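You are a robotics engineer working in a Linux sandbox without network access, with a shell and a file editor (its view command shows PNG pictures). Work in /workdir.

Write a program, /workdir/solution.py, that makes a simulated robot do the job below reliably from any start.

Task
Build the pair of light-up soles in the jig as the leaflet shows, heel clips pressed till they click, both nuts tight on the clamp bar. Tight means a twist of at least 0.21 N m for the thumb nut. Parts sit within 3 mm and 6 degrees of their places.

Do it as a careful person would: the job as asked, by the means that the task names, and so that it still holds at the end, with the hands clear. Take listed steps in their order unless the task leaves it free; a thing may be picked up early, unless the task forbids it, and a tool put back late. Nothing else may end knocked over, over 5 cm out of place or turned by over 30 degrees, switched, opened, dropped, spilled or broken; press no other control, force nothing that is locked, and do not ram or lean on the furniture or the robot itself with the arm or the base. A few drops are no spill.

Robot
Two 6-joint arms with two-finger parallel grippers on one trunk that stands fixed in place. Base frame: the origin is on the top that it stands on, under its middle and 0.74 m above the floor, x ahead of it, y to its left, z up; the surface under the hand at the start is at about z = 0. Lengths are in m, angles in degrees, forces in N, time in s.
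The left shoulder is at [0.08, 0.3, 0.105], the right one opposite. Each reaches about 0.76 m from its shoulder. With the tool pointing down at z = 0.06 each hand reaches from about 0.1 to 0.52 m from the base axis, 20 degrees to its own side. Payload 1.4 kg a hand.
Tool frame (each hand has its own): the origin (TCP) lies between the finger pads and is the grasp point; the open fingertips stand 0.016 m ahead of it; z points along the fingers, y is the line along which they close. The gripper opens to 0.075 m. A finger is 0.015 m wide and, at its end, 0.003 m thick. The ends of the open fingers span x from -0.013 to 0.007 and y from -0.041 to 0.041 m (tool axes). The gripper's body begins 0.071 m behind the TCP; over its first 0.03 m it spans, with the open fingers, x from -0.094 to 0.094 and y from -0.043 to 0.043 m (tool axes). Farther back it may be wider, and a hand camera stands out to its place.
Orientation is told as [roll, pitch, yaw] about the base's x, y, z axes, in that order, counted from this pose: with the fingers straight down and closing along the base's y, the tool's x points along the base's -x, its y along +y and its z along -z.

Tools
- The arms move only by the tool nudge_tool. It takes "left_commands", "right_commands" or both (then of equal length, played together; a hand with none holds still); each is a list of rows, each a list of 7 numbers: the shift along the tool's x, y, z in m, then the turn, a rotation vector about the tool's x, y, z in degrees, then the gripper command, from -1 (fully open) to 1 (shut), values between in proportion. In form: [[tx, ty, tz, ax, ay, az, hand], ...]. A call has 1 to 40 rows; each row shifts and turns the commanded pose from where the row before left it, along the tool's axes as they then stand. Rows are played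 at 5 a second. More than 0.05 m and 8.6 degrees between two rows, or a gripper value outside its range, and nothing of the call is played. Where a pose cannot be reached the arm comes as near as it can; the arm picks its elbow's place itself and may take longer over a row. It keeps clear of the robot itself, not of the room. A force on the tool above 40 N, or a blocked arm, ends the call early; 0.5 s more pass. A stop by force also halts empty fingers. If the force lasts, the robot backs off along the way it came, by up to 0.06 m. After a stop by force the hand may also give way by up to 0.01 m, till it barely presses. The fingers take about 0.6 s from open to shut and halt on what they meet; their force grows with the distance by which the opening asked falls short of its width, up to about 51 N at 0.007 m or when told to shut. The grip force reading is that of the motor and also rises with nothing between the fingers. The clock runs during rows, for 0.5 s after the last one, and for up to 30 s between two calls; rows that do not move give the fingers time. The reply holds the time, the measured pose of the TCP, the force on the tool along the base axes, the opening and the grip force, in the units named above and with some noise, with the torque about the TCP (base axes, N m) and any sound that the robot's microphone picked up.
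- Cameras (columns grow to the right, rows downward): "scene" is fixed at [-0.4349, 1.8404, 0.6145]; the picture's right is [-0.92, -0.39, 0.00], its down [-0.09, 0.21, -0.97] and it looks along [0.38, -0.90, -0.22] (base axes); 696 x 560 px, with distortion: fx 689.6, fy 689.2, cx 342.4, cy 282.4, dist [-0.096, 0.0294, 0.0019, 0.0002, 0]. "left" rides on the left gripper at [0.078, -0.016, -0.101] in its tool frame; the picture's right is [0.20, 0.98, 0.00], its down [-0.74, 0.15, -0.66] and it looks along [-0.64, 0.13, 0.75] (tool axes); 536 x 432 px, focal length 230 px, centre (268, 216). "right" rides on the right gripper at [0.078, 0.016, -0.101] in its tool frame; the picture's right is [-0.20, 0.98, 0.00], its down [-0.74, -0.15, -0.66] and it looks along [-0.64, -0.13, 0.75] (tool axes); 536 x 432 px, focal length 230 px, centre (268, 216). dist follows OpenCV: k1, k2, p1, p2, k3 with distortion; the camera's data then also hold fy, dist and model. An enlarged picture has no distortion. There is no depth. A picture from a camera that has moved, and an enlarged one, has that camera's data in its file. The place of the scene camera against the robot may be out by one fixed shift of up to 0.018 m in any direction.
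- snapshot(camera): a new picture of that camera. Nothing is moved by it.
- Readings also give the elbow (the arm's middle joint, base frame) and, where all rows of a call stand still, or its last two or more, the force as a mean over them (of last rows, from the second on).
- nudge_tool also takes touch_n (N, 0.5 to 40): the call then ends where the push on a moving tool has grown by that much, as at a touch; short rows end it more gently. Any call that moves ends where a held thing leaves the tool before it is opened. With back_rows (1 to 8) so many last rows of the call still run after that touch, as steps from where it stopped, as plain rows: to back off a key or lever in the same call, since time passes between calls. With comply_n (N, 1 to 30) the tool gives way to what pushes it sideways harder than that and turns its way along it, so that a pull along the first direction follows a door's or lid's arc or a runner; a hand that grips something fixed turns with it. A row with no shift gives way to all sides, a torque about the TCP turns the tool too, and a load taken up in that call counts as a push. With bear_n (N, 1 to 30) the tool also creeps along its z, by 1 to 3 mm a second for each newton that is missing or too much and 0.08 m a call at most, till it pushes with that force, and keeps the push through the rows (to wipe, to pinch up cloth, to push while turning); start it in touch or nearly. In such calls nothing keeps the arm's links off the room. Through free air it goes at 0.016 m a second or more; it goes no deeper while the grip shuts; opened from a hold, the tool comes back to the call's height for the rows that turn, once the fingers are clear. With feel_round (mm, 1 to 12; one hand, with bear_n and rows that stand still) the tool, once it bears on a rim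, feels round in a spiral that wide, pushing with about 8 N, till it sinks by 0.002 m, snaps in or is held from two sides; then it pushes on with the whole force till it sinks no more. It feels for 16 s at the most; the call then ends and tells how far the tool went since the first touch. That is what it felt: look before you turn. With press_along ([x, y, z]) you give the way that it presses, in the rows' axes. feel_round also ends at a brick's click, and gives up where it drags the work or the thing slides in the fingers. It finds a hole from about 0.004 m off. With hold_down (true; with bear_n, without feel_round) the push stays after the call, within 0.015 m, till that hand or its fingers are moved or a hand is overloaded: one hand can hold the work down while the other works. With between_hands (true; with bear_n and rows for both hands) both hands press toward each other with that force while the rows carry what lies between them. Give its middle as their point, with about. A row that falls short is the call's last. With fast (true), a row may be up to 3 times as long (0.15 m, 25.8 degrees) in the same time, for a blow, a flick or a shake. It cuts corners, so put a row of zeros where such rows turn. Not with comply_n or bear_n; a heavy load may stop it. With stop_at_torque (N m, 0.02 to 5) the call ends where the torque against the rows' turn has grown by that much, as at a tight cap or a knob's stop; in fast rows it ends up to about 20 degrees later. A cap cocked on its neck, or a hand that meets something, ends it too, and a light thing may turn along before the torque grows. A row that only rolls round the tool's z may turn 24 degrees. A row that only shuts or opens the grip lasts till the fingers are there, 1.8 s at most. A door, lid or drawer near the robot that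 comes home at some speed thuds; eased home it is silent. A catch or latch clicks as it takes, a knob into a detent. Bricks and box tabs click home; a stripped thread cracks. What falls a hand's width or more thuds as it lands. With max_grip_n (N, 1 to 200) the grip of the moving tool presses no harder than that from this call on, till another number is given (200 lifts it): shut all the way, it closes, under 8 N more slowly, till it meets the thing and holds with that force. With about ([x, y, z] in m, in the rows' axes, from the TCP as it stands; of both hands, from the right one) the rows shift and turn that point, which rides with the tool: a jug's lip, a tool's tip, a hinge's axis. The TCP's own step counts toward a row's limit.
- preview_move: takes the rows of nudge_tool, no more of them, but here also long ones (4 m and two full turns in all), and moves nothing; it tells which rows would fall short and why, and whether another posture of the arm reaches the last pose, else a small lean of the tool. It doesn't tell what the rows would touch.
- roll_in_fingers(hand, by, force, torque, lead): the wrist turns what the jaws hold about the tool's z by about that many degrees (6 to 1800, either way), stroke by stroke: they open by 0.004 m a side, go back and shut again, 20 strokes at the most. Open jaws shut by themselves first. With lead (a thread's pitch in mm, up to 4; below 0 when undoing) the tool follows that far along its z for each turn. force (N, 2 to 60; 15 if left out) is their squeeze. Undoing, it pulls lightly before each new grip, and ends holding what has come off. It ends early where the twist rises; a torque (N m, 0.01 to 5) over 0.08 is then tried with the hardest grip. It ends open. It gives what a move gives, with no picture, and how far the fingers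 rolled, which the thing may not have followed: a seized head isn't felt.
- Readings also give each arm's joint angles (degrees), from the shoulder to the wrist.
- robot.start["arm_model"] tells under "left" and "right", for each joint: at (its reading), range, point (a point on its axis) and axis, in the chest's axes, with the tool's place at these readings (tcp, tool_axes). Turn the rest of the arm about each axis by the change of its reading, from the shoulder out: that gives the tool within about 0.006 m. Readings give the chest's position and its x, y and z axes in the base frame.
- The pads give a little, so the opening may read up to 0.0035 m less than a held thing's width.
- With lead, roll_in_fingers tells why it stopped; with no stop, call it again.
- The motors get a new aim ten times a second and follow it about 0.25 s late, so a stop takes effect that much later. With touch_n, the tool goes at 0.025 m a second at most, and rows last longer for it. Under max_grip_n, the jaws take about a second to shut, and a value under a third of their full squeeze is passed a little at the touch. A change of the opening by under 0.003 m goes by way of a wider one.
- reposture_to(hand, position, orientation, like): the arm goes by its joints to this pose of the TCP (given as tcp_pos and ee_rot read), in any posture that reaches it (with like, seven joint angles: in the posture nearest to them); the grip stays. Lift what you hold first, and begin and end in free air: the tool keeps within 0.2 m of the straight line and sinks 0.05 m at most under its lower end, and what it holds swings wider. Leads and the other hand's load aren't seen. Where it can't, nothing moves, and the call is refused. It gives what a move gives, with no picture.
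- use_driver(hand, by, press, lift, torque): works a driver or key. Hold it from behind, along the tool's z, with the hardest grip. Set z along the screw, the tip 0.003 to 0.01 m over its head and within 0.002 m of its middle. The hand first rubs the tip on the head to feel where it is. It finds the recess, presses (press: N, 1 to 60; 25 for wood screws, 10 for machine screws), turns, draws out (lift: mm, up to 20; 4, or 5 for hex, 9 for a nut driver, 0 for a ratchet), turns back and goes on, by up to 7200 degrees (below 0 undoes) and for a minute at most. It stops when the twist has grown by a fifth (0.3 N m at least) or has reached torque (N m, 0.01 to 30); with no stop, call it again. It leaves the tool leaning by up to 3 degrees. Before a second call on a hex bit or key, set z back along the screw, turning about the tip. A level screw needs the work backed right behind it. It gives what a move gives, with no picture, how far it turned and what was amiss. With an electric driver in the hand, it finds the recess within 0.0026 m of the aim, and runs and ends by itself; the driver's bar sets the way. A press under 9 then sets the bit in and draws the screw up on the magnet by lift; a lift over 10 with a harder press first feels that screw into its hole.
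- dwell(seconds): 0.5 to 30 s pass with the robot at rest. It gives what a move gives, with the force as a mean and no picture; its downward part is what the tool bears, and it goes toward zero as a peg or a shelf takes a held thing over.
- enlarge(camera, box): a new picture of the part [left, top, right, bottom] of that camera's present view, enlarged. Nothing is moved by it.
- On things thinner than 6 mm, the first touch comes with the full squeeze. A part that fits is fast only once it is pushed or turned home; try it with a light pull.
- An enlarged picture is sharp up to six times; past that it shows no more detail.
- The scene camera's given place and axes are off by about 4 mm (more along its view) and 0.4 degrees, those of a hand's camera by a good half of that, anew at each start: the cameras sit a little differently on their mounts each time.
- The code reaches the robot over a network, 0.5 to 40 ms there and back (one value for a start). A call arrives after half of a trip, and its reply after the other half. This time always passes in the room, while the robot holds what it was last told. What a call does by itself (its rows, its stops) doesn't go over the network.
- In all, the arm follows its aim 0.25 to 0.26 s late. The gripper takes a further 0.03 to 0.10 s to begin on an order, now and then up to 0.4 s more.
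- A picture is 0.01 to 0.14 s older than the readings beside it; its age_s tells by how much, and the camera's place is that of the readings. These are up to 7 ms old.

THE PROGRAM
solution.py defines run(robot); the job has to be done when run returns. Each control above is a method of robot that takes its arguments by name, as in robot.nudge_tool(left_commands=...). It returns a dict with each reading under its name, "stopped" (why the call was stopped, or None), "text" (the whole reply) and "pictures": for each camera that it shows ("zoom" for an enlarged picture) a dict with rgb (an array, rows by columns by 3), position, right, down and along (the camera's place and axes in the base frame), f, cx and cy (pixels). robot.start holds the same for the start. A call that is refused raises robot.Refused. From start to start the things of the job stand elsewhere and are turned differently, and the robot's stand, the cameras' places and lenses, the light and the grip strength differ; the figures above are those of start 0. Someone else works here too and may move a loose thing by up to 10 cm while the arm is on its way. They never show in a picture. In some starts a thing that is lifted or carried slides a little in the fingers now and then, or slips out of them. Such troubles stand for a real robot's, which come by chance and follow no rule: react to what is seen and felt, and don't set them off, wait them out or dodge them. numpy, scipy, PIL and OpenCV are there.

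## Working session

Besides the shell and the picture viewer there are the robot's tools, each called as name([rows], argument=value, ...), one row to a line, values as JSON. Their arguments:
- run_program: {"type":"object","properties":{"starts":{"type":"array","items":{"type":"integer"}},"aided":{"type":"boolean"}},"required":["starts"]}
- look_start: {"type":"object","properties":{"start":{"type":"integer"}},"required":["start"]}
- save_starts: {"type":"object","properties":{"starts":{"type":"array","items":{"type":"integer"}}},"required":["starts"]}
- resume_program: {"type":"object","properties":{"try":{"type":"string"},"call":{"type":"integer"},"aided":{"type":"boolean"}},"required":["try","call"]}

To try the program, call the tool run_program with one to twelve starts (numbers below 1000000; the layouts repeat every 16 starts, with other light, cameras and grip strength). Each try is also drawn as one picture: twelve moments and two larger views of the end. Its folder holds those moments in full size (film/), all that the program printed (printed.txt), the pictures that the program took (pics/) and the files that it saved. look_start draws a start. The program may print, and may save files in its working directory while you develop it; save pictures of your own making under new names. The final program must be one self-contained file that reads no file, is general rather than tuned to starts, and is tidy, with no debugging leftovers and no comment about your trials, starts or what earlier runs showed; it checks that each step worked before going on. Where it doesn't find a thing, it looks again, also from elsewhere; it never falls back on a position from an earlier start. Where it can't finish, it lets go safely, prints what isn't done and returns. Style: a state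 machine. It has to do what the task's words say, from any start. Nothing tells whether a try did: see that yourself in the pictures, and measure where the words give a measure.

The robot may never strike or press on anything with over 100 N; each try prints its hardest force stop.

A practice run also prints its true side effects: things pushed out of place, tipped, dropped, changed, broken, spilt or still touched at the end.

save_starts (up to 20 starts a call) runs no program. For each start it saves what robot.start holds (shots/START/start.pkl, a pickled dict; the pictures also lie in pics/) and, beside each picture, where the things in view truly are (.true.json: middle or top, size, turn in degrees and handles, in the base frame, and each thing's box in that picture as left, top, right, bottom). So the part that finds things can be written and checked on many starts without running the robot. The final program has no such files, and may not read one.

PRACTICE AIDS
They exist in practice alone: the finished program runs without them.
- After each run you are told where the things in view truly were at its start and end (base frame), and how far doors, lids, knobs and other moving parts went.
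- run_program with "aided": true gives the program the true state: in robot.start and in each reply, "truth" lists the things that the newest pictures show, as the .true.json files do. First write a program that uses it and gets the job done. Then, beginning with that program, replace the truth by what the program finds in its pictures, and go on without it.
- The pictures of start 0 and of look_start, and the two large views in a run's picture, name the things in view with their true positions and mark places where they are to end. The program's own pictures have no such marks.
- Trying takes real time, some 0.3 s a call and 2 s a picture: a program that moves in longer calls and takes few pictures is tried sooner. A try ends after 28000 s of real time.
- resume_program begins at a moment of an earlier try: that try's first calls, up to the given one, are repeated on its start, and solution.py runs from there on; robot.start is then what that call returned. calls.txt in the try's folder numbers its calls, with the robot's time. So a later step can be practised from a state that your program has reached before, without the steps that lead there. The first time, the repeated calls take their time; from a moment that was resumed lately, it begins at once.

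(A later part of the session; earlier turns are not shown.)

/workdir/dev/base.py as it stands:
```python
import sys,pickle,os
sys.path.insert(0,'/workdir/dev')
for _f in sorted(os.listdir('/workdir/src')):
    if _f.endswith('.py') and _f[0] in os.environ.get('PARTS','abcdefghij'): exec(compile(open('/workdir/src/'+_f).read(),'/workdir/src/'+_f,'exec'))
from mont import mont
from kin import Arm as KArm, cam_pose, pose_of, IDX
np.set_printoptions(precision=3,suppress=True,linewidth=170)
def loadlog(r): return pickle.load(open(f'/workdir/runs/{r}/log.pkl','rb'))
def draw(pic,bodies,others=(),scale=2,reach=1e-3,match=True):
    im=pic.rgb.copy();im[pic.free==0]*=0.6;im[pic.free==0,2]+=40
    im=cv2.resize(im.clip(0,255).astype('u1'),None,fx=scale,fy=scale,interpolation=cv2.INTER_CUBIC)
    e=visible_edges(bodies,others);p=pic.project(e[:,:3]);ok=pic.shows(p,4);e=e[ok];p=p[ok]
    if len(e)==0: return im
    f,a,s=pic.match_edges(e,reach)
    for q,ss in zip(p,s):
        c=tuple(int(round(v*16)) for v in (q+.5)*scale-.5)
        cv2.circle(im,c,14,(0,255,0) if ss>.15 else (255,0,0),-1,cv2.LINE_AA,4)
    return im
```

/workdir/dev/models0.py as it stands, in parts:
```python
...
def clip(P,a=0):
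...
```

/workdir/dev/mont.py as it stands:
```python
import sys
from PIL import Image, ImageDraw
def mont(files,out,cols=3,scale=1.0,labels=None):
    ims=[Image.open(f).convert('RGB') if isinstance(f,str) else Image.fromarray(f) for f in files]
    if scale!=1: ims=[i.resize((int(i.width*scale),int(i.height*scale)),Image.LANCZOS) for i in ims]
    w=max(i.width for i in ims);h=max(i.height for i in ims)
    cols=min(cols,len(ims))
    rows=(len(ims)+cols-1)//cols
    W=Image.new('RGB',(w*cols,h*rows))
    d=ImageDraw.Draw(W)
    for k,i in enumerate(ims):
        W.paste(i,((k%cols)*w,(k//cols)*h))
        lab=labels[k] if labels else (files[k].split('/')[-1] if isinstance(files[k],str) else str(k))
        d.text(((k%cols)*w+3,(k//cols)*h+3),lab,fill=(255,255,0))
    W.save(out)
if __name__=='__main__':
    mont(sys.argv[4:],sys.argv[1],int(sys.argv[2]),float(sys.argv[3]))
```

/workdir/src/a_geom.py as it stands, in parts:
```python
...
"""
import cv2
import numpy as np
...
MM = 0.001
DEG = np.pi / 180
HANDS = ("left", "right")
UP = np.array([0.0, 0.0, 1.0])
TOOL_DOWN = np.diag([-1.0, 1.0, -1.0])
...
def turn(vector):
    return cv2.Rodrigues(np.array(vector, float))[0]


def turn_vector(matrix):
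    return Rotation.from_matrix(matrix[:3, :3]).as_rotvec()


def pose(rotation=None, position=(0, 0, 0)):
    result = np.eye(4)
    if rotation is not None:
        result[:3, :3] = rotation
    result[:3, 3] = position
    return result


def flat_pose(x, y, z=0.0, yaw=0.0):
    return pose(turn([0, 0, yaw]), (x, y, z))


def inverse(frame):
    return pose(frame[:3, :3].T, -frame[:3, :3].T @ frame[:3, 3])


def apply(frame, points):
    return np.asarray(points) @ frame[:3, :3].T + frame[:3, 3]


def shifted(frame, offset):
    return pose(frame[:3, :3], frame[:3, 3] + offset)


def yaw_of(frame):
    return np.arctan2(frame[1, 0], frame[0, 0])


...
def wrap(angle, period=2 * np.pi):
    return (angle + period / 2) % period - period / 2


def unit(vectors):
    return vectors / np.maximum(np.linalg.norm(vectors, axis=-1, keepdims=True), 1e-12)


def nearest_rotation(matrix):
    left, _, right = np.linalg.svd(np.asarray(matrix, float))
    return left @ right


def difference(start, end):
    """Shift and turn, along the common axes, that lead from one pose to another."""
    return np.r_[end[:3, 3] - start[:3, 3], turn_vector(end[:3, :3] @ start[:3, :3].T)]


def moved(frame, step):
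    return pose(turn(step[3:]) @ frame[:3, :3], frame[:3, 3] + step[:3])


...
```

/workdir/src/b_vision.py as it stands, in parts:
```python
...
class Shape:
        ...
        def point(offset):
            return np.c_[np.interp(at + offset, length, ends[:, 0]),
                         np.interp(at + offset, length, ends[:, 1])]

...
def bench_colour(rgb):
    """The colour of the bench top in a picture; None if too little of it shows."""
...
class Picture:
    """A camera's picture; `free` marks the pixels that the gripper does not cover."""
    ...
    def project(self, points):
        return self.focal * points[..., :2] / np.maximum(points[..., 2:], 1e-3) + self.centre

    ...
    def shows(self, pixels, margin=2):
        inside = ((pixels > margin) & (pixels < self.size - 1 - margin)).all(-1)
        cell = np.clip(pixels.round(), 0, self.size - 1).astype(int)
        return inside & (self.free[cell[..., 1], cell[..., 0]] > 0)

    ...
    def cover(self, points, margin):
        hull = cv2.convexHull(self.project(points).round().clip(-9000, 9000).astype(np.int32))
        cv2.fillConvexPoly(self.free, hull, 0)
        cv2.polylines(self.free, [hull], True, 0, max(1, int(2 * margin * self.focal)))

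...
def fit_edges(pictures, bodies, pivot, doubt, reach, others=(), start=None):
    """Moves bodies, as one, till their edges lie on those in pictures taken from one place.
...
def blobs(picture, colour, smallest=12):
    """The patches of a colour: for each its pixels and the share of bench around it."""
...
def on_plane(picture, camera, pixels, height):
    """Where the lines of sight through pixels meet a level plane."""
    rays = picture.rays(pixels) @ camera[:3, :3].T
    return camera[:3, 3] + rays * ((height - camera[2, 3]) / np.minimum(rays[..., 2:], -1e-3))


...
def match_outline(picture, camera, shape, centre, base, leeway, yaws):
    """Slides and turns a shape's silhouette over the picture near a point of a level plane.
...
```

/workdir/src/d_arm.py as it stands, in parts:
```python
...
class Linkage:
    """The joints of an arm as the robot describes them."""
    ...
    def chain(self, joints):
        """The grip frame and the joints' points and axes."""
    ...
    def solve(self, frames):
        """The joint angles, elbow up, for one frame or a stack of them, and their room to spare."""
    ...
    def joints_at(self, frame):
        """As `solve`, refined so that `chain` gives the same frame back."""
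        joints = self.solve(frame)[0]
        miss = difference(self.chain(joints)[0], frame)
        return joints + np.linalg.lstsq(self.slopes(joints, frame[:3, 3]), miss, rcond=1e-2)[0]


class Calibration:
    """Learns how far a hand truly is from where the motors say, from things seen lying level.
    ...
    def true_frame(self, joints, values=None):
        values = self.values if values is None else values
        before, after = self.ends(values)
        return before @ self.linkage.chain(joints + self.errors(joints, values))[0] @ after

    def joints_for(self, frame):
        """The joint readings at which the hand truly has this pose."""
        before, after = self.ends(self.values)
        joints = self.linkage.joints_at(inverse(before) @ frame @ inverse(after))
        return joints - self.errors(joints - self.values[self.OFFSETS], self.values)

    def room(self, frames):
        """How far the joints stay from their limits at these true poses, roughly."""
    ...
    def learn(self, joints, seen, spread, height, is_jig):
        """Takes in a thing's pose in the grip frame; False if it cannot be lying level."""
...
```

```bash
cd /workdir; cat > src/e_hand.py <<'E'


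class Trouble(Exception):
    """A step did not work out; the state machine decides how to go on."""


def finger_sections(gap):
    """Corners of the slices of both fingers, from the tips back, in the grip frame."""
    slices = [(0, 6, 3), (14, 19, 5.5), (27, 30, 7.6), (68, 70, 26), (80, 80, 30)]
    return [np.array([[(x, side * (gap / MM / 2 + y), z) for x in (-5.8, far) for y in (-1, thick)]
                      for z, far, thick in slices]) * MM for side in (1, -1)]


def hand_points(gap):
    """Points spread over the outside of a hand, in the grip frame."""
    points = []
    for slices in finger_sections(gap + 2 * MM):
        slices = np.concatenate([slices, (slices[:, :2] + slices[:, 2:]) / 2], 1)
        points += [low + share * (high - low) for low, high in zip(slices, slices[1:])
                   for share in (0, 0.33, 0.67)]
    body = [(x, y, z) for x in (-105, -50, 0, 50, 98) for y in (-65, -20, 20, 65) for z in (87, 160)]
    return np.vstack(points + [np.array(body) * MM])


class View:
    """Pictures that a hand took from one place."""

    def __init__(self, hand, joints):
        self.hand, self.joints, self.pictures = hand, joints, []

    @property
    def frame(self):
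        return self.hand.calibration.true_frame(self.joints)

    @property
    def camera(self):
        return self.frame @ self.hand.mount


class Hand:
    """One arm with its gripper and camera. Poses given to it and by it are true ones."""

    def __init__(self, robot, name):
        self.robot, self.name, self.side = robot, name, 1 if name == "left" else -1
        self.linkage = Linkage(robot.start, name)
        self.calibration = Calibration(self.linkage)
        self.opening, self.bench = WIDE_OPEN, np.array([80.0, 120.0, 130.0])
        self.load = self.hold = self.mount = self.told_mount = None
        self.read(robot.start)
        self.aim = self.reading

    def read(self, reply):
        angles = Rotation.from_euler("xyz", reply[self.name + "_ee_rot"], degrees=True)
        self.reading = pose(angles.as_matrix() @ TOOL_DOWN, reply[self.name + "_tcp_pos"]) @ GRIP
        self.joints = self.linkage.joints_at(self.reading)
        self.gap = reply[self.name + "_finger_gap"]
        self.force = np.array(reply[self.name + "_ft_force"])
        self.reply = reply
        return reply

    @property
    def frame(self):
        return self.calibration.true_frame(self.joints)

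    def reading_for(self, frame):
        return self.linkage.chain(self.calibration.joints_for(frame))[0]

    def play(self, aims, rest=0, **options):
        """Sends the hand through motor poses in one call and gives the reply."""
        rows = []
        for aim in list(aims) + [aims[-1]] * rest:
            step = GRIP @ inverse(self.aim) @ aim @ inverse(GRIP)
            grip = np.clip(1 - 2 * self.opening / WIDE_OPEN, -1, 1)
            rows.append([float(value) for value in (*step[:3, 3], *turn_vector(step) / DEG, grip)])
            self.aim = aim
        reply = self.read(self.robot.nudge_tool(**{self.name + "_commands": rows}, **options))
        lag = difference(self.aim, self.reading)
        yielded = reply["stopped"] or "bear_n" in options or "comply_n" in options
        if yielded or "out of reach" in reply["text"]:
            self.aim = self.reading
        elif not options:
            self.aim = moved(self.aim, 0.25 * lag)
        return reply

    def follow(self, path, pace, rest):
        """Plays a dense path of motor poses, easing in and out, at `pace` metres a row."""
        steps = np.array([difference(a, b) for a, b in zip(path, path[1:])])
        lengths = np.maximum(np.linalg.norm(steps[:, :3], axis=1) / pace,
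                             np.linalg.norm(steps[:, 3:], axis=1) / min(7 * DEG, pace * 4))
        marks = np.r_[0, np.cumsum(lengths + 1e-9)]
        count = int(marks[-1] * 1.2) + 2
        speeds = np.minimum(np.minimum(np.arange(count), np.arange(count)[::-1]) + 0.7, 2.5)
        speeds = np.ones(count) if count < 14 else speeds
        aims = []
        for mark in np.cumsum(speeds) / speeds.sum() * marks[-1]:
            i = min(np.searchsorted(marks, mark) - 1, len(steps) - 1)
            aims.append(moved(path[i], steps[i] * (mark - marks[i]) / (marks[i + 1] - marks[i])))
        for first in range(0, count, 36):
            reply = self.play(aims[first:first + 36], rest if first + 36 >= count else 0)
            if reply["stopped"]:
                raise Trouble(f"the {self.name} arm was stopped: {reply['stopped']}")

    def travel(self, *frames, pace=30 * MM, rest=2):
        """Goes through poses by even turns of the joints."""
        joints, path = self.linkage.joints_at(self.aim), [self.aim]
        for frame in frames:
            goal = self.calibration.joints_for(frame)
            count = int(np.abs(goal - joints).max() / (4 * DEG)) + 1
            path += [self.linkage.chain(joints + (goal - joints) * (i + 1) / count)[0]
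                     for i in range(count)]
            joints = goal
        self.follow(path, pace, rest)

    def slide(self, *frames, pace=12 * MM, rest=1):
        """Goes through poses on straight lines."""
        self.follow([self.aim] + [self.reading_for(frame) for frame in frames], pace, rest)

    def settle(self, frame, level=0.6 * MM, height=0.8 * MM, angle=0.5 * DEG, tries=6):
        """Edges the hand to a pose against the joints' friction."""
        for _ in range(tries):
            miss = difference(self.frame, frame)
            if (np.linalg.norm(miss[:2]) < level and abs(miss[2]) < height
                    and np.linalg.norm(miss[3:]) < angle):
                return
            self.play([moved(self.aim, 0.8 * miss)], rest=1)

    def feel(self, shift, force):
        """Moves slowly by a shift, but only as far as a touch. Tells whether it touched."""
        count = int(np.linalg.norm(shift) / (3 * MM)) + 1
        aims = [shifted(self.aim, shift * (i + 1) / count) for i in range(count)]
        return bool(self.play(aims, touch_n=force)["stopped"])

    def open(self, gap):
        self.opening = min(gap, WIDE_OPEN)
        self.play([self.aim] * 2)

    def shut(self, force=200):
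        self.opening = 0.0
        self.play([self.aim] * 2, max_grip_n=force)

    def picture(self, shot):
        picture = Picture(shot, self.bench)
        to_camera = inverse(self.mount)
        for slices in finger_sections(self.gap):
            for low, high in zip(slices, slices[1:]):
                picture.cover(apply(to_camera, np.vstack([low, high])), 0.006)
        body = [(x, y, z) for x in (-14, 100) for y in (-75, 75) for z in (75, 120)]
        picture.cover(apply(to_camera, np.array(body) * MM), 0.01)
        return picture

    def view(self):
        shot = self.robot.snapshot(camera=self.name)["pictures"][self.name]
        told = pose(nearest_rotation(np.transpose([shot["right"], shot["down"], shot["along"]])),
                    shot["position"])
        if self.told_mount is None:
            self.mount = self.told_mount = inverse(self.reading) @ told
        colour = bench_colour(shot["rgb"])
        self.bench = self.bench if colour is None else colour
        view = View(self, self.linkage.joints_at(told @ inverse(self.told_mount)))
        view.pictures.append(self.picture(shot))
        return view

    def enlarge(self, view, points):
        """Adds an enlarged picture of some points to a view that was just taken."""
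        wide = view.pictures[0]
        pixels = wide.project(apply(inverse(view.camera), points)).clip(0, wide.size)
        size = wide.size * np.clip(((np.ptp(pixels, axis=0) + 24) / wide.size).max(), 0.2, 1)
        corner = np.clip((pixels.min(0) + pixels.max(0) - size) / 2, 0, wide.size - size)
        box = [int(value) for value in (*corner, *(corner + size))]
        view.pictures.append(
            self.picture(self.robot.enlarge(camera=self.name, box=box)["pictures"]["zoom"]))

    def find_mount(self, views):
        """Learns where the camera truly sits from where it sees the open fingers."""
        pivot, steps = inverse(self.told_mount), []
        for view in views:
            picture = copy.copy(view.pictures[0])
            picture.free = np.ones_like(picture.free)
            fit = fit_edges([picture], [(SHAPES["fingers", 0], pivot)], pivot,
                            [3 * MM] * 3 + [0.15 * DEG] * 3, 5 * MM)
            steps.append(np.r_[fit.support, fit.step])
        best = sorted(steps, key=lambda step: -step[0])[:max(3, len(steps) // 3)]
        self.mount = inverse(pivot @ moved(np.eye(4), np.median(best, 0)[1:]))

    def polar(self, swing, reach, height, lean=0.0):
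        """A pose given from the arm's foot; `swing` counts outward, away from the other arm."""
        return (flat_pose(*self.linkage.foot, self.side * swing)
                @ pose(turn([0, -lean, 0]), (reach, 0, height)))

    def within_reach(self, frame):
        """The pose, leant outward and rolled back as little as the joints' limits ask for."""
        outward = unit((frame[:3, 3] - self.linkage.foot) * [1, 1, 0])
        for lean in np.arange(0, 60, 2) * DEG:
            leant = moved(frame, np.r_[0, 0, 0, np.cross(outward, UP) * lean])
            roll = self.linkage.solve(leant)[0][5]
            excess = (roll - np.clip(roll, -105 * DEG, 105 * DEG)) * self.linkage.senses[5]
            if lean > 0 and self.calibration.room(leant) < 1.5 * DEG:
                leant = leant @ flat_pose(0, 0, 0, -excess)
            if self.calibration.room(leant) > 1.5 * DEG:
                return leant
        raise Trouble(f"the {self.name} arm cannot reach {frame[:3, 3].round(2)}")
E
sed -i 's/^import cv2$/import copy\n\nimport cv2/' src/a_geom.py
cat > src/f_scene.py <<'E'


# ------------------------------------------------------------------------------------ the bench

STAND_TOP = 18 * MM
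SOLES = ("outsole", "midsole", "insole")
SYMMETRY = {"light module": np.pi, "arch shank": np.pi, "gel pad": np.pi, "clamp bar": np.pi,
            "thumb nut": 10 * DEG}
COUNTS = {"jig": 1, "outsole": 2, "midsole": 2, "insole": 2, "clamp bar": 1, "light module": 2,
          "arch shank": 2, "gel pad": 2, "heel clip": 2, "thumb nut": 2}


class Thing:
    """A part or the jig. `seat` is its pose in the jig's frame once it is built in."""

    def __init__(self, name, side, frame, merit=0.0):
        self.name, self.side, self.frame, self.merit = name, side, frame, merit
        self.shape, self.seat = SHAPES[name, side], None

    def corners(self, frame=None):
        outline = self.shape.outline * MM
        points = [np.c_[outline, np.full(len(outline), z)] for z in (0, self.shape.height)]
        return apply(self.frame if frame is None else frame, np.vstack(points))

    def distance(self, point):
        return np.linalg.norm(self.frame[:2, 3] - point[:2])


def sides_of(name):
    return (1, -1) if name in SOLES else (0,)


def level_of(name, frame):
    """The height of what a loose thing lies on."""
    return STAND_TOP if name == "insole" and frame[2, 3] > STAND_TOP / 2 else 0.0


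def shown_share(view, thing):
    pixels = view.pictures[0].project(apply(inverse(view.camera), thing.corners()))
    return view.pictures[0].shows(pixels).mean()


def measure(view, thing, reach=4 * MM, others=()):
    """Fits a loose thing to a view, starting from its pose; gives the fit and the pose seen."""
    to_camera = inverse(view.camera)
    spread = view.hand.calibration.spread
    tilt = np.clip(2 * np.sqrt(spread[3, 3]), 1.5 * DEG, 4 * DEG)
    start = to_camera @ thing.frame
    fit = fit_edges(view.pictures, [(thing.shape, start)], start,
                    [10 * MM, 10 * MM, tilt * 0.15, tilt, tilt, 8 * DEG], reach,
                    [(other.shape, to_camera @ other.frame) for other in others])
    return fit, view.hand.mount @ fit.change @ start


def take_in(view, thing, fit, seen):
    """Lets a thing that lies level teach the arm, then notes where it is."""
    level = level_of(thing.name, view.frame @ seen)
    thing.level = view.hand.calibration.learn(view.joints, seen, fit.spread, level,
                                              thing.name == "jig")
    thing.frame = view.frame @ seen
    if thing.level:
        flat = flat_pose(*thing.frame[:2, 3], level, yaw_of(thing.frame))
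        miss = difference(np.eye(4), inverse(thing.frame) @ flat)[2:5]
        noise = fit.spread[2:5, 2:5] + np.diag(np.square([0.2 * MM, 0.05 * DEG, 0.05 * DEG]))
        step = fit.spread[:, 2:5] @ np.linalg.solve(noise, miss)
        thing.frame = thing.frame @ moved(np.eye(4), step)


def recognise(view, name, centre, leeway, level=0.0, sides=None, yaws=None):
    """The best sighting (thing, fit, pose seen) of a kind of thing near a point, or None."""
    picture, camera, trials = view.pictures[0], view.camera, []
    period = SYMMETRY.get(name, 2 * np.pi)
    for side in sides or sides_of(name):
        shape = SHAPES[name, side]
        step = np.clip(7 * MM / shape.radius, 3 * DEG, 10 * DEG)
        angles = np.arange(0, period, step) if yaws is None else np.arange(*yaws, step)
        matches = match_outline(picture, camera, shape, centre, level, leeway, angles)
        score, frame = max(matches, key=lambda match: match[0])
        trials.append((score, side, frame))
        turned = [match for match in matches if abs(wrap(yaw_of(match[1]) - yaw_of(frame))) > 2]
        if turned and (name in SOLES or name == "jig"):
            score, frame = max(turned, key=lambda match: match[0])
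            trials.append((score, side, frame))
    sightings = []
    for score, side, frame in trials:
        thing = Thing(name, side, frame)
        if score > 0.3 and shown_share(view, thing) > 0.55:
            fit, seen = measure(view, thing, 7 * MM if thing.shape.radius > 50 * MM else 3 * MM)
            sightings.append((thing, fit, seen))
    best = max(sightings, key=lambda sighting: sighting[1].support, default=None)
    return best if best and best[1].support > 0.7 else None


def sight_all(view, name):
    """Every sighting of a kind of thing in a view."""
    picture, shape = view.pictures[0], SHAPES[name, sides_of(name)[0]]
    for pixels, bench_around in blobs(picture, shape.colour):
        level = STAND_TOP if name == "insole" else 0.0
        points = on_plane(picture, view.camera, pixels[::1 + len(pixels) // 3000],
                          level + shape.height * 0.7)[:, :2]
        centre, size, _ = cv2.minAreaRect(points.astype(np.float32))
        near = np.linalg.norm(centre - view.camera[:2, 3]) < 0.42
        if near and bench_around > 0.25 and 1.1 < max(size) / shape.radius < 2.4 + 20 * MM / shape.radius:
            sighting = recognise(view, name, np.array(centre), max(10 * MM, shape.radius / 2), level)
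            if sighting:
                yield sighting
E
cat > dev/devrun.py <<'E'
"""dev harness: execs src, counts calls, logs to file, checkpoints"""
import sys,os,pickle,time
sys.path.insert(0,'/workdir/dev')
class Counting:
    def __init__(s,robot,n=0): s.r=robot;s.n=n;s.start=robot.start;s.truth=None
    def __getattr__(s,k):
        f=getattr(s.r,k)
        def call(**kw):
            r=f(**kw);s.n+=1
            if r.get('truth') is not None: s.truth=r['truth']
            return r
        return call
E
cat > solution.py <<'E'
import sys
sys.path.insert(0,'/workdir/dev')
from base import *
def run(robot):
    hands=[Hand(robot,h) for h in HANDS];log=[]
    for h in hands: h.travel(h.polar(60*DEG,.2,.15))
    for h in hands:
        h.read(robot.dwell(seconds=1));k=0
        for r,z,lean,sw in((.17,.15,0,np.arange(80,-61,-28)),(.32,.15,4,np.arange(-60,81,20)),(.45,.15,16,np.arange(80,-61,-20))):
            for a in sw:
                h.travel(h.polar(a*DEG,r,z,lean*DEG),pace=.04)
                shot=robot.snapshot(camera=h.name)
                log.append(dict(hand=h.name,shot=shot['pictures'][h.name],reply={k:v for k,v in h.reply.items() if k!='pictures'},truth=shot.get('truth')))
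        h.travel(h.polar(-50*DEG,.3,.15),h.polar(60*DEG,.2,.15))
    pickle.dump((robot.start,log),open('survey.pkl','wb'))
E
```

```text
(no output)
```

run_program(starts=[0,5,6,9,11,14], aided=true)

```text
start 0: the program ran to its end; ended at 114 s after 94 calls; force stops 0; side effects: none; picture: runs/008_start0/film.png
truly, at the start (base frame, m): lilac outsole middle [0.305, -0.354, 0.006], turned -86.0 degrees; white midsole middle [0.184, 0.166, 0.012], turned -92.0 degrees; light module middle [0.473, 0.02, 0.006], turned -175.0 degrees; arch shank middle [0.345, 0.146, 0.006], turned -118.0 degrees; gel pad middle [0.519, 0.146, 0.006], turned 153.0 degrees; pink insole middle [0.256, 0.271, 0.02], turned -98.0 degrees; lilac outsole middle [0.305, 0.054, 0.006], turned -93.0 degrees; white midsole middle [0.244, -0.461, 0.012], turned -93.0 degrees; light module middle [0.423, -0.654, 0.006], turned 19.0 degrees; arch shank middle [0.455, -0.421, 0.006], turned -66.0 degrees; gel pad middle [0.478, -0.483, 0.006], turned 105.0 degrees; pink insole middle [0.289, -0.556, 0.02], turned -90.0 degrees; clamp bar middle [0.476, -0.164, 0.006], turned -88.0 degrees; heel clip middle [0.617, 0.19, 0.01], turned -173.0 degrees; thumb nut middle [0.395, 0.238, 0.008], turned -64.0 degrees; heel clip middle [0.376, -0.463, 0.01], turned 93.0 degrees
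truly, at the end (base frame, m): lilac outsole middle [0.305, -0.354, 0.006], turned -86.0 degrees; white midsole middle [0.184, 0.166, 0.012], turned -92.0 degrees; light module middle [0.473, 0.02, 0.006], turned -175.0 degrees; arch shank middle [0.345, 0.146, 0.006], turned -118.0 degrees; gel pad middle [0.519, 0.146, 0.006], turned 153.0 degrees; pink insole middle [0.256, 0.271, 0.02], turned -98.0 degrees; lilac outsole middle [0.305, 0.054, 0.006], turned -93.0 degrees; white midsole middle [0.244, -0.461, 0.012], turned -93.0 degrees; arch shank middle [0.455, -0.421, 0.006], turned -66.0 degrees; gel pad middle [0.478, -0.483, 0.006], turned 105.0 degrees; pink insole middle [0.289, -0.556, 0.02], turned -90.0 degrees; clamp bar middle [0.476, -0.164, 0.006], turned -88.0 degrees; heel clip middle [0.617, 0.19, 0.01], turned -173.0 degrees; thumb nut middle [0.395, 0.238, 0.008], turned -64.0 degrees; heel clip middle [0.376, -0.463, 0.01], turned 93.0 degrees; thumb nut middle [0.474, -0.34, 0.008], turned -61.0 degrees

start 5: the program ran to its end; ended at 114 s after 94 calls; force stops 0; side effects: none; picture: runs/008_start5/film.png
truly, at the start (base frame, m): lilac outsole middle [0.255, 0.046, 0.006], turned -86.0 degrees; white midsole middle [0.244, 0.561, 0.012], turned -92.0 degrees; light module middle [0.58, 0.493, 0.006], turned 19.0 degrees; arch shank middle [0.345, 0.478, 0.006], turned -81.0 degrees; gel pad middle [0.473, 0.492, 0.006], turned -4.0 degrees; pink insole middle [0.134, 0.681, 0.02], turned -65.0 degrees; lilac outsole middle [0.215, 0.463, 0.006], turned -90.0 degrees; white midsole middle [0.268, -0.06, 0.012], turned -91.0 degrees; light module middle [0.46, -0.105, 0.006], turned -164.0 degrees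; arch shank middle [0.415, 0.002, 0.006], turned -109.0 degrees; gel pad middle [0.298, -0.189, 0.006], turned 92.0 degrees; pink insole middle [0.169, -0.182, 0.02], turned -73.0 degrees; clamp bar middle [0.428, 0.303, 0.006], turned -82.0 degrees; heel clip middle [0.536, 0.661, 0.01], turned -98.0 degrees; thumb nut middle [0.399, 0.65, 0.008], turned -80.0 degrees; heel clip middle [0.382, -0.158, 0.01], turned -161.0 degrees
truly, at the end (base frame, m): lilac outsole middle [0.255, 0.046, 0.006], turned -86.0 degrees; white midsole middle [0.244, 0.561, 0.012], turned -92.0 degrees; light module middle [0.58, 0.493, 0.006], turned 19.0 degrees; arch shank middle [0.345, 0.478, 0.006], turned -81.0 degrees; gel pad middle [0.473, 0.492, 0.006], turned -4.0 degrees; pink insole middle [0.134, 0.681, 0.02], turned -65.0 degrees; lilac outsole middle [0.215, 0.463, 0.006], turned -90.0 degrees; white midsole middle [0.268, -0.06, 0.012], turned -91.0 degrees; light module middle [0.46, -0.105, 0.006], turned -164.0 degrees; arch shank middle [0.415, 0.002, 0.006], turned -109.0 degrees; gel pad middle [0.298, -0.189, 0.006], turned 92.0 degrees; pink insole middle [0.169, -0.182, 0.02], turned -73.0 degrees; clamp bar middle [0.428, 0.303, 0.006], turned -82.0 degrees; heel clip middle [0.536, 0.661, 0.01], turned -98.0 degrees; heel clip middle [0.382, -0.158, 0.01], turned -161.0 degrees; thumb nut middle [0.431, 0.062, 0.008], turned -56.0 degrees

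start 6: the program ran to its end; ended at 116 s after 94 calls; force stops 0; side effects: none; picture: runs/008_start6/film.png
truly, at the start (base frame, m): lilac outsole middle [0.215, 0.045, 0.006], turned -90.0 degrees; white midsole middle [0.24, 0.543, 0.012], turned 86.0 degrees; light module middle [0.565, 0.498, 0.006], turned 148.0 degrees; arch shank middle [0.368, 0.502, 0.006], turned -54.0 degrees; gel pad middle [0.231, 0.77, 0.006], turned 17.0 degrees; pink insole middle [0.267, 0.658, 0.02], turned -89.0 degrees; lilac outsole middle [0.15, 0.433, 0.006], turned 81.0 degrees; white midsole middle [0.17, -0.046, 0.012], turned -91.0 degrees; light module middle [0.447, -0.067, 0.006], turned 89.0 degrees; arch shank middle [0.368, 0.028, 0.006], turned -64.0 degrees; gel pad middle [0.373, -0.234, 0.006], turned 9.0 degrees; pink insole middle [0.248, -0.201, 0.02], turned -87.0 degrees; clamp bar middle [0.438, 0.269, 0.006], turned -89.0 degrees; heel clip middle [0.506, 0.672, 0.01], turned -73.0 degrees; thumb nut middle [0.441, 0.455, 0.008], turned 45.0 degrees; heel clip middle [0.46, -0.2, 0.01], turned -152.0 degrees
truly, at the end (base frame, m): lilac outsole middle [0.215, 0.045, 0.006], turned -90.0 degrees; white midsole middle [0.24, 0.543, 0.012], turned 86.0 degrees; light module middle [0.565, 0.498, 0.006], turned 148.0 degrees; arch shank middle [0.368, 0.502, 0.006], turned -54.0 degrees; gel pad middle [0.231, 0.77, 0.006], turned 17.0 degrees; pink insole middle [0.267, 0.658, 0.02], turned -89.0 degrees; lilac outsole middle [0.15, 0.433, 0.006], turned 81.0 degrees; white midsole middle [0.17, -0.046, 0.012], turned -91.0 degrees; light module middle [0.447, -0.067, 0.006], turned 89.0 degrees; arch shank middle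 [0.368, 0.028, 0.006], turned -64.0 degrees; gel pad middle [0.373, -0.234, 0.006], turned 9.0 degrees; pink insole middle [0.248, -0.201, 0.02], turned -87.0 degrees; clamp bar middle [0.438, 0.269, 0.006], turned -89.0 degrees; heel clip middle [0.506, 0.672, 0.01], turned -73.0 degrees; thumb nut middle [0.441, 0.455, 0.008], turned 45.0 degrees; heel clip middle [0.46, -0.2, 0.01], turned -152.0 degrees

start 9: the program ran to its end; ended at 86 s after 94 calls; force stops 0; side effects: none; picture: runs/008_start9/film.png
truly, at the start (base frame, m): lilac outsole middle [0.203, -0.335, 0.006], turned 89.0 degrees; white midsole middle [0.251, 0.162, 0.012], turned -89.0 degrees; light module middle [0.486, 0.112, 0.006], turned -129.0 degrees; arch shank middle [0.409, 0.114, 0.006], turned -72.0 degrees; gel pad middle [0.218, 0.35, 0.006], turned -72.0 degrees; pink insole middle [0.267, 0.256, 0.02], turned -91.0 degrees; lilac outsole middle [0.226, 0.059, 0.006], turned -89.0 degrees; white midsole middle [0.227, -0.467, 0.012], turned -96.0 degrees; light module middle [0.376, -0.358, 0.006], turned 0.0 degrees; arch shank middle [0.392, -0.437, 0.006], turned -76.0 degrees; gel pad middle [0.319, -0.597, 0.006], turned -17.0 degrees; pink insole middle [0.184, -0.569, 0.02], turned -91.0 degrees; clamp bar middle [0.427, -0.16, 0.006], turned 87.0 degrees; heel clip middle [0.525, 0.192, 0.01], turned 77.0 degrees; thumb nut middle [0.617, 0.058, 0.008], turned -162.0 degrees; heel clip middle [0.491, -0.469, 0.01], turned 30.0 degrees
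truly, at the end (base frame, m): lilac outsole middle [0.203, -0.335, 0.006], turned 89.0 degrees; white midsole middle [0.251, 0.162, 0.012], turned -89.0 degrees; light module middle [0.486, 0.112, 0.006], turned -129.0 degrees; arch shank middle [0.409, 0.114, 0.006], turned -72.0 degrees; gel pad middle [0.218, 0.35, 0.006], turned -72.0 degrees; pink insole middle [0.267, 0.256, 0.02], turned -91.0 degrees; lilac outsole middle [0.226, 0.059, 0.006], turned -89.0 degrees; white midsole middle [0.227, -0.467, 0.012], turned -96.0 degrees; light module middle [0.376, -0.358, 0.006], turned 0.0 degrees; arch shank middle [0.392, -0.437, 0.006], turned -76.0 degrees; gel pad middle [0.319, -0.597, 0.006], turned -17.0 degrees; pink insole middle [0.184, -0.569, 0.02], turned -91.0 degrees; clamp bar middle [0.427, -0.16, 0.006], turned 87.0 degrees; heel clip middle [0.525, 0.192, 0.01], turned 77.0 degrees; thumb nut middle [0.617, 0.058, 0.008], turned -162.0 degrees; heel clip middle [0.491, -0.469, 0.01], turned 30.0 degrees

start 11: the program ran to its end; ended at 118 s after 94 calls; force stops 0; side effects: none; picture: runs/008_start11/film.png
truly, at the start (base frame, m): lilac outsole middle [0.236, 0.099, 0.006], turned -93.0 degrees; white midsole middle [0.368, 0.628, 0.012], turned -93.0 degrees; light module middle [0.492, 0.783, 0.006], turned -66.0 degrees; arch shank middle [0.487, 0.434, 0.006], turned -112.0 degrees; gel pad middle [0.18, 0.666, 0.006], turned -110.0 degrees; pink insole middle [0.317, 0.72, 0.02], turned -90.0 degrees; lilac outsole middle [0.305, 0.504, 0.006], turned -93.0 degrees; white midsole middle [0.21, -0.029, 0.012], turned -92.0 degrees; light module middle [0.391, -0.038, 0.006], turned 151.0 degrees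; arch shank middle [0.408, 0.028, 0.006], turned -69.0 degrees; gel pad middle [0.536, 0.026, 0.006], turned -103.0 degrees; pink insole middle [0.305, -0.154, 0.02], turned -109.0 degrees; clamp bar middle [0.48, 0.214, 0.006], turned -89.0 degrees; heel clip middle [0.549, 0.631, 0.01], turned -13.0 degrees; thumb nut middle [0.509, 0.497, 0.008], turned 93.0 degrees; heel clip middle [0.533, -0.22, 0.01], turned 63.0 degrees
truly, at the end (base frame, m): lilac outsole middle [0.236, 0.099, 0.006], turned -93.0 degrees; white midsole middle [0.368, 0.628, 0.012], turned -93.0 degrees; light module middle [0.492, 0.783, 0.006], turned -66.0 degrees; arch shank middle [0.487, 0.434, 0.006], turned -112.0 degrees; gel pad middle [0.18, 0.666, 0.006], turned -110.0 degrees; pink insole middle [0.317, 0.72, 0.02], turned -90.0 degrees; lilac outsole middle [0.305, 0.504, 0.006], turned -93.0 degrees; white midsole middle [0.21, -0.029, 0.012], turned -92.0 degrees; light module middle [0.391, -0.038, 0.006], turned 151.0 degrees; arch shank middle [0.408, 0.028, 0.006], turned -69.0 degrees; gel pad middle [0.536, 0.026, 0.006], turned -103.0 degrees; pink insole middle [0.305, -0.154, 0.02], turned -109.0 degrees; clamp bar middle [0.48, 0.214, 0.006], turned -89.0 degrees; heel clip middle [0.549, 0.631, 0.01], turned -13.0 degrees; thumb nut middle [0.509, 0.497, 0.008], turned 93.0 degrees; heel clip middle [0.533, -0.22, 0.01], turned 63.0 degrees

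start 14: the program ran to its end; ended at 114 s after 94 calls; force stops 0; side effects: none; picture: runs/008_start14/film.png
truly, at the start (base frame, m): lilac outsole middle [0.255, -0.354, 0.006], turned -86.0 degrees; white midsole middle [0.529, 0.162, 0.012], turned 0.0 degrees; light module middle [0.423, 0.155, 0.006], turned -120.0 degrees; arch shank middle [0.428, 0.102, 0.006], turned -108.0 degrees; gel pad middle [0.4, 0.228, 0.006], turned 22.0 degrees; pink insole middle [0.224, 0.268, 0.02], turned -66.0 degrees; lilac outsole middle [0.273, 0.105, 0.006], turned 132.0 degrees; white midsole middle [0.254, -0.459, 0.012], turned -95.0 degrees; light module middle [0.478, -0.421, 0.006], turned -57.0 degrees; arch shank middle [0.419, -0.43, 0.006], turned -79.0 degrees; gel pad middle [0.406, -0.347, 0.006], turned -6.0 degrees; pink insole middle [0.249, -0.575, 0.02], turned -108.0 degrees; clamp bar middle [0.428, -0.136, 0.006], turned -87.0 degrees; heel clip middle [0.441, 0.295, 0.01], turned 8.0 degrees; thumb nut middle [0.405, 0.045, 0.008], turned 158.0 degrees; heel clip middle [0.468, -0.561, 0.01], turned -103.0 degrees
truly, at the end (base frame, m): lilac outsole middle [0.255, -0.354, 0.006], turned -86.0 degrees; white midsole middle [0.529, 0.162, 0.012], turned 0.0 degrees; light module middle [0.423, 0.155, 0.006], turned -120.0 degrees; arch shank middle [0.428, 0.102, 0.006], turned -108.0 degrees; gel pad middle [0.4, 0.228, 0.006], turned 22.0 degrees; pink insole middle [0.224, 0.268, 0.02], turned -66.0 degrees; lilac outsole middle [0.273, 0.105, 0.006], turned 132.0 degrees; white midsole middle [0.254, -0.459, 0.012], turned -95.0 degrees; light module middle [0.478, -0.421, 0.006], turned -57.0 degrees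; arch shank middle [0.419, -0.43, 0.006], turned -79.0 degrees; gel pad middle [0.406, -0.347, 0.006], turned -6.0 degrees; pink insole middle [0.249, -0.575, 0.02], turned -108.0 degrees; clamp bar middle [0.428, -0.136, 0.006], turned -87.0 degrees; heel clip middle [0.441, 0.295, 0.01], turned 8.0 degrees; thumb nut middle [0.405, 0.045, 0.008], turned 158.0 degrees; heel clip middle [0.468, -0.561, 0.01], turned -103.0 degrees
```

```bash
cd /workdir; cat > dev/t_survey.py <<'E'
from base import *
import time,sys
class Fake:
    def __init__(s,start): s.start=start
    def snapshot(s,camera): return {'pictures':{camera:s.shot}}
TN={'lilac outsole':'outsole','white midsole':'midsole','pink insole':'insole'}
def load(run):
    start,log=pickle.load(open(f'/workdir/runs/{run}/survey.pkl','rb'));rb=Fake(start);hands={h:Hand(rb,h) for h in HANDS};views={h:[] for h in HANDS};truth=[]
    for e in log:
        h=hands[e['hand']];h.read(e['reply']);rb.shot=e['shot'];views[h.name].append(h.view())
        for t in e['truth'] or []:
            if not any(t['name']==u['name'] and t['centre']==u['centre'] for u in truth): truth.append(t)
    return hands,views,truth
if __name__=='__main__':
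  for run in sys.argv[1:]:
    hands,views,truth=load(run);print('=====',run);t0=time.time()
    for n,h in hands.items():
        h.find_mount(views[n]);print(n,'mount',(difference(h.told_mount,h.mount)[:3]*1e3).round(1));S=[]
        for names in(('jig',)+SOLES,[k for k in COUNTS if k not in SOLES+('jig',)]):
            for i,v in enumerate(views[n]):
                for name in names:
                    for th,fit,seen in sight_all(v,name):
                        take_in(v,th,fit,seen);S.append((i,v,th,fit,seen))
        rows={}
        for i,v,th,fit,seen in S:
            W=v.frame@seen
            c=[t for t in truth if TN.get(t['name'],t['name'])==th.name and np.linalg.norm(np.array(t['centre'][:2])-W[:2,3])<.04]
            if th.name=='jig': rows.setdefault('jig',[]).append(f'{W[0,3]*1e3:.0f},{W[1,3]*1e3:.0f},{yaw_of(W)/DEG:.0f}|{fit.support:.2f}{"" if th.level else "!"}');continue
            if not c: print('   FALSE',i,th.name,W[:3,3],round(fit.support,2),th.level);continue
            t=c[0];d=(W[:2,3]-t['centre'][:2])*1e3;dy=wrap(yaw_of(W)-np.radians(t['yaw']+(0 if th.name=='clamp bar' else 90)),SYMMETRY.get(th.name,2*np.pi))/DEG
            rows.setdefault(f"{th.name} {t['centre'][:2]}",[]).append(f'{"_LR"[th.side]}{d[0]:.0f},{d[1]:.0f},{dy:.0f}|{fit.support:.2f}{"" if th.level else "!"}');t['found']=1
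        for k,r in rows.items(): print('  ',k,len(r),' '.join(r[:6]))
    print('missing',[(t['name'],t['centre']) for t in truth if 'found' not in t],len(truth),time.time()-t0)
E
cd dev; python3 t_survey.py 008_start0 008_start9
```

```text
===== 008_start0
left mount [ 2.3 -1.   0.9]
   FALSE 21 thumb nut [ 0.466 -0.34  -0.   ] 0.99 True
   insole [0.256, 0.271] 4 L-8,2,0|1.00 L-9,1,0|1.00 L-10,-0,-0|0.98 L-11,-0,0|0.86
   outsole [0.305, 0.054] 6 R-8,1,0|0.96 R-9,1,0|0.88 R-10,1,0|0.90 R-10,0,0|1.00 R-9,1,0|1.00 R-7,1,1|1.00
   midsole [0.184, 0.166] 3 L-8,0,1|0.98 L-9,-0,1|0.94 L-11,-0,1|0.97
   jig 1 320,-149,0|0.98
   arch shank [0.345, 0.146] 7 _-6,1,1|0.76 _-7,1,0|0.95 _-8,1,1|0.99 _-9,0,1|0.99 _-8,1,1|0.76 _-7,1,0|0.89
   gel pad [0.519, 0.146] 9 _-4,1,1|0.99 _-7,1,12|1.00 _-7,1,2|0.98 _-6,1,2|0.87 _-7,1,1|1.00 _-6,2,1|0.98
   thumb nut [0.395, 0.238] 7 _-13,4,4|0.97 _-12,2,4|1.00 _-17,0,5|1.00 _-14,-2,4|1.00 _-12,-0,4|0.99 _-10,3,4|1.00
   light module [0.473, 0.02] 7 _-6,1,-1|0.77 _-9,1,0|0.80 _-8,2,0|0.72 _-6,2,-0|0.97 _-7,-0,-0|1.00 _-9,1,1|0.94
   heel clip [0.617, 0.19] 6 _-8,3,0|0.78 _-7,2,-0|0.87 _-6,4,0|0.92 _-7,2,-0|0.95 _-7,2,0|0.94 _-11,1,1|0.84
   clamp bar [0.476, -0.164] 2 _-6,-1,0|0.99 _-6,-0,-0|0.99
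right mount [-0.6  1.1  1.8]
   FALSE 1 thumb nut [ 0.488 -0.338  0.001] 1.0 True
   FALSE 3 thumb nut [ 0.485 -0.337  0.001] 0.97 True
   FALSE 4 thumb nut [ 0.484 -0.336  0.003] 1.0 True
   FALSE 8 thumb nut [ 0.483 -0.335  0.005] 0.99 True
   FALSE 9 thumb nut [ 0.484 -0.337  0.004] 1.0 True
   FALSE 10 thumb nut [ 0.484 -0.339  0.005] 1.0 True
   FALSE 11 thumb nut [ 0.484 -0.34   0.005] 0.97 True
   FALSE 18 thumb nut [ 0.486 -0.335  0.008] 0.98 True
   midsole [0.244, -0.461] 4 R17,0,1|0.99 R16,1,1|0.99 R15,2,1|0.89 R15,1,1|0.92
   insole [0.289, -0.556] 6 R16,0,0|0.94 R16,2,0|0.89 R15,1,1|0.97 R14,2,0|0.97 R15,2,0|0.91 R16,1,0|0.93
   outsole [0.305, -0.354] 4 L15,1,0|1.00 L14,1,0|0.99 L14,1,0|0.98 L14,1,0|0.99
   jig 4 343,-149,0|0.97 343,-149,0|0.97 344,-148,0|0.96 343,-149,0|0.99
   outsole [0.305, 0.054] 5 R14,4,-0|0.79 R13,1,-0|0.96 R12,1,0|0.89 R13,3,-0|0.92 R9,0,0|1.00
   midsole [0.184, 0.166] 2 L12,-1,0|0.88 L9,-2,1|0.96
   insole [0.256, 0.271] 2 L11,-1,-0|0.97 L8,-2,0|0.98
   arch shank [0.455, -0.421] 7 _18,2,-0|0.98 _16,2,-1|0.98 _18,-0,-1|1.00 _15,-1,0|0.96 _15,-0,-0|0.93 _15,1,-0|0.79
   gel pad [0.478, -0.483] 7 _19,2,4|1.00 _16,3,5|1.00 _16,0,-0|0.99 _16,1,0|0.98 _17,2,1|1.00 _16,3,-0|0.97
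   heel clip [0.376, -0.463] 8 _14,2,0|0.83 _15,2,1|0.87 _14,2,1|0.81 _13,3,-1|0.89 _14,2,1|0.91 _14,2,1|0.92
   light module [0.473, 0.02] 6 _15,1,-1|0.75 _14,2,0|0.80 _14,4,1|0.87 _12,4,1|0.97 _11,2,0|0.85 _11,1,0|0.90
   arch shank [0.345, 0.146] 3 _15,3,-1|0.98 _11,3,1|0.96 _10,2,1|0.93
   thumb nut [0.395, 0.238] 3 _11,-2,4|0.97 _8,-2,3|0.97 _6,-2,5|1.00
   clamp bar [0.476, -0.164] 4 _14,1,0|1.00 _14,0,1|1.00 _14,1,1|1.00 _12,2,0|1.00
   gel pad [0.519, 0.146] 4 _13,2,26|0.74 _11,4,1|0.96 _11,2,3|0.97 _9,1,4|0.99
   light module [0.423, -0.654] 5 _15,-0,1|0.81 _17,1,2|0.83 _19,2,1|0.95 _17,2,0|0.97 _16,1,1|0.89
missing [] 16 129.91722559928894
===== 008_start9
left mount [-0.6 -2.7  3.2]
   insole [0.267, 0.256] 4 L-17,-0,-0|0.98 L-17,-0,-1|0.99 L-15,0,-1|0.99 L-14,-1,-1|0.93
   outsole [0.226, 0.059] 5 R-18,1,-0|0.98 R-17,1,-0|0.91 R-15,-1,-0|0.89 R-14,0,-0|1.00 R-14,1,-0|1.00
   midsole [0.251, 0.162] 5 L-17,1,-1|0.93 L-15,1,-1|0.87 L-14,-0,-1|0.91 L-13,-0,-1|0.99 L-13,1,-1|1.00
   outsole [0.203, -0.335] 1 L-16,2,-1|0.78
   gel pad [0.218, 0.35] 5 _-16,-0,-1|0.95 _-16,1,1|0.93 _-15,1,-0|0.89 _-13,2,0|0.93 _-11,1,1|0.82
   heel clip [0.525, 0.192] 8 _-18,-1,1|0.76 _-16,-2,1|0.72 _-15,-1,-4|0.79 _-16,1,-0|0.84 _-18,1,1|0.77 _-17,1,-0|0.84
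   arch shank [0.409, 0.114] 6 _-13,-2,-0|0.98 _-10,-2,0|0.96 _-12,-0,-0|0.88 _-14,0,-1|0.89 _-15,-1,-1|0.96 _-13,1,-0|0.98
   light module [0.486, 0.112] 5 _-11,-2,0|0.79 _-15,-0,-0|0.87 _-15,1,-1|0.97 _-13,2,-0|0.94 _-11,2,-0|0.96
   thumb nut [0.617, 0.058] 6 _-16,-0,4|0.98 _-18,0,4|0.95 _-22,4,3|1.00 _-19,2,3|0.98 _-20,1,1|1.00 _-19,-0,2|1.00
   clamp bar [0.427, -0.16] 2 _-16,1,-1|0.99 _-13,0,-1|0.98
right mount [-2.5 -1.5  0.2]
   midsole [0.227, -0.467] 4 R-5,-2,-1|1.00 R-4,-1,-0|0.97 R-4,-1,-0|0.90 R-4,-2,-0|0.93
   insole [0.184, -0.569] 3 R-6,-1,-0|0.89 R-4,-1,-0|0.93 R-5,-1,-0|0.99
   outsole [0.203, -0.335] 4 L-3,-2,-1|1.00 L-3,-2,-1|1.00 L-3,-3,-1|0.98 L-2,-3,-1|1.00
   jig 2 279,-153,-0|0.98 279,-154,-0|0.97
   outsole [0.226, 0.059] 18 R1,-3,-1|0.81 R1,-3,-1|0.76 R2,-3,-1|0.80 R3,-3,-1|0.81 R3,-3,-1|0.80 R3,-3,-1|0.80
   gel pad [0.319, -0.597] 3 _-4,-5,-1|0.99 _-5,-3,-2|0.99 _-4,-6,-1|0.99
   light module [0.376, -0.358] 3 _-1,-3,-1|0.93 _-1,-4,-0|0.71 _-1,-5,-0|0.87
   arch shank [0.392, -0.437] 3 _-1,-4,-0|0.97 _-1,-5,-0|0.97 _0,-7,0|0.99
   heel clip [0.491, -0.469] 2 _-4,-3,-1|0.82 _-6,-3,-0|0.72
   arch shank [0.409, 0.114] 16 _3,-5,2|0.97 _5,-5,2|0.99 _5,-5,2|0.99 _5,-5,2|0.99 _5,-4,2|0.98 _5,-4,2|0.98
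missing [('thumb nut', [0.506, -0.551, 0.008])] 17 134.79122734069824
```

```bash
cd /workdir; python3 - <<'E'
import pickle
s,log=pickle.load(open('runs/008_start9/survey.pkl','rb'))
for e in log[22:33]:
    r=e['reply'];print(e['hand'],r['time_s'],r['right_tcp_pos'],r['right_ee_rot'],r['right_joint angles'],r['stopped'],[k for k in r if ' ' in k and 'joint' not in k and 'chest' not in k and 'mean' not in k])
print(log[30]['reply']['text'])
E
sed -n 60,70p runs/008_start9/calls.txt | cut -c1-400; cd dev; python3 -m cProfile -s tottime t_survey.py 008_start5 | grep -A16 tottime
```

```text
right 60.2 [0.0909, -0.4677, 0.1687] [-0.7, 0.1, -80.0] [-79.1, -11.6, 0.0, 105.1, 86.6, 90.7, 1.0] None []
right 62.4 [0.1654, -0.433, 0.1677] [-0.5, 0.6, -52.1] [-51.4, -11.4, 0.0, 105.2, 86.8, 90.5, 0.7] None []
right 64.6 [0.2151, -0.3686, 0.1672] [0.0, 0.8, -24.0] [-23.9, -11.2, 0.0, 105.2, 86.8, 90.0, 0.1] None []
right 66.8 [0.2292, -0.2884, 0.1668] [0.2, 0.9, 3.9] [3.7, -11.2, 0.0, 105.3, 86.8, 89.8, -0.2] None []
right 69.0 [0.205, -0.2108, 0.1668] [0.4, 0.7, 31.9] [31.4, -11.2, 0.0, 105.3, 86.7, 89.6, -0.5] None []
right 71.2 [0.1455, -0.1546, 0.1682] [0.8, 0.5, 59.9] [58.9, -11.7, 0.0, 105.3, 86.9, 89.2, -1.0] None []
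right 72.5 [0.1726, -0.109, 0.175] [0.8, -0.3, 59.9] [59.0, -0.7, 0.0, 93.8, 86.6, 89.2, -0.9] None ['right hand out of reach, approached as far as the arm can']
right 73.3 [0.1725, -0.1092, 0.1754] [0.8, 0.0, 59.9] [59.0, -0.5, 0.0, 93.6, 86.9, 89.2, -0.9] None ['right hand out of reach, approached as far as the arm can']
right 74.2 [0.1725, -0.1091, 0.1755] [0.8, 0.0, 59.9] [59.0, -0.5, 0.0, 93.6, 86.9, 89.2, -0.9] None ['right hand out of reach, approached as far as the arm can']
right 75.0 [0.1725, -0.1091, 0.1755] [0.8, 0.0, 59.9] [59.0, -0.5, 0.0, 93.6, 86.9, 89.2, -0.9] None ['right hand out of reach, approached as far as the arm can']
right 75.8 [0.1726, -0.1091, 0.1755] [0.8, 0.0, 59.9] [59.0, -0.5, 0.0, 93.6, 86.9, 89.2, -0.9] None ['right hand out of reach, approached as far as the arm can']
time_s: 74.2
left_tcp_pos: [0.3001, -0.015, 0.1713]
left_ee_rot: [-1.5, -10.4, -51.8]
left_ft_force: [0.5, -0.2, -0.2]
left_torque: [-0.12, -0.01, 0.03]
left_finger_gap: 0.0752
left_grip_force: 0.2
left_joint angles: [52.1, 31.7, 0.0, 52.1, 85.8, 88.6, 0.2]
left_elbow: [0.1611, 0.1738, 0.3299]
right_tcp_pos: [0.1725, -0.1091, 0.1755]
right_ee_rot: [0.8, 0.0, 59.9]
right_ft_force: [-0.8, -1.0, -0.4]
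right_torque: [-0.01, 0.01, -0.05]
right_finger_gap: 0.0751
right_grip_force: 0.1
right_joint angles: [59.0, -0.5, 0.0, 93.6, 86.9, 89.2, -0.9]
right_elbow: [0.0701, -0.2851, 0.3696]
right hand out of reach, approached as far as the arm can: row 1 (row 1: the arm would meet the other arm; short by 0.024 m and 5.0 degrees)
right joints allow a turn about the tool's z of: [0.0, -120.0]
chest position: [0.0, -0.0004, 0.105]
chest axes: [[1.0, 0.0, 0.0], [0.0, 1.0, 0.0], [0.0, 0.0, 1.0]]
60 71.2 s nudge_tool
61 71.3 s snapshot
62 72.5 s nudge_tool
63 72.6 s snapshot
64 73.3 s nudge_tool
65 73.4 s snapshot
66 74.2 s nudge_tool
67 74.2 s snapshot
68 75.0 s nudge_tool
69 75.0 s snapshot
70 75.8 s nudge_tool
   ncalls  tottime  percall  cumtime  percall filename:lineno(function)
    35820   74.474    0.002   74.474    0.002 {matchTemplate}
      344    7.012    0.020   95.917    0.279 b_vision.py:370(match_outline)
   142076    5.082    0.000    5.082    0.000 {method 'reduce' of 'numpy.ufunc' objects}
   263950    4.294    0.000    4.294    0.000 {Rodrigues}
    30277    4.278    0.000   11.556    0.000 d_arm.py:32(chain)
    33894    4.162    0.000    7.246    0.000 b_vision.py:124(ramp)
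   161252    3.734    0.000    3.734    0.000 {fillPoly}
     7044    3.676    0.001    3.676    0.001 b_vision.py:128(chroma)
     4347    3.563    0.001    3.563    0.001 {method 'nonzero' of 'numpy.ndarray' objects}
     3500    3.511    0.001   13.947    0.004 b_vision.py:146(likeness)
    49770    3.117    0.000    3.206    0.000 _methods.py:98(_clip)
    61590    2.652    0.000    3.489    0.000 _index_tricks_impl.py:344(__getitem__)
     1932    2.567    0.001   10.497    0.005 b_vision.py:213(match_edges)
    25189    2.465    0.000    2.465    0.000 {dilate}
     4071    2.345    0.001   22.659    0.006 b_vision.py:335(blobs)
      366    2.307    0.006   22.449    0.061 b_vision.py:287(fit_edges)
```

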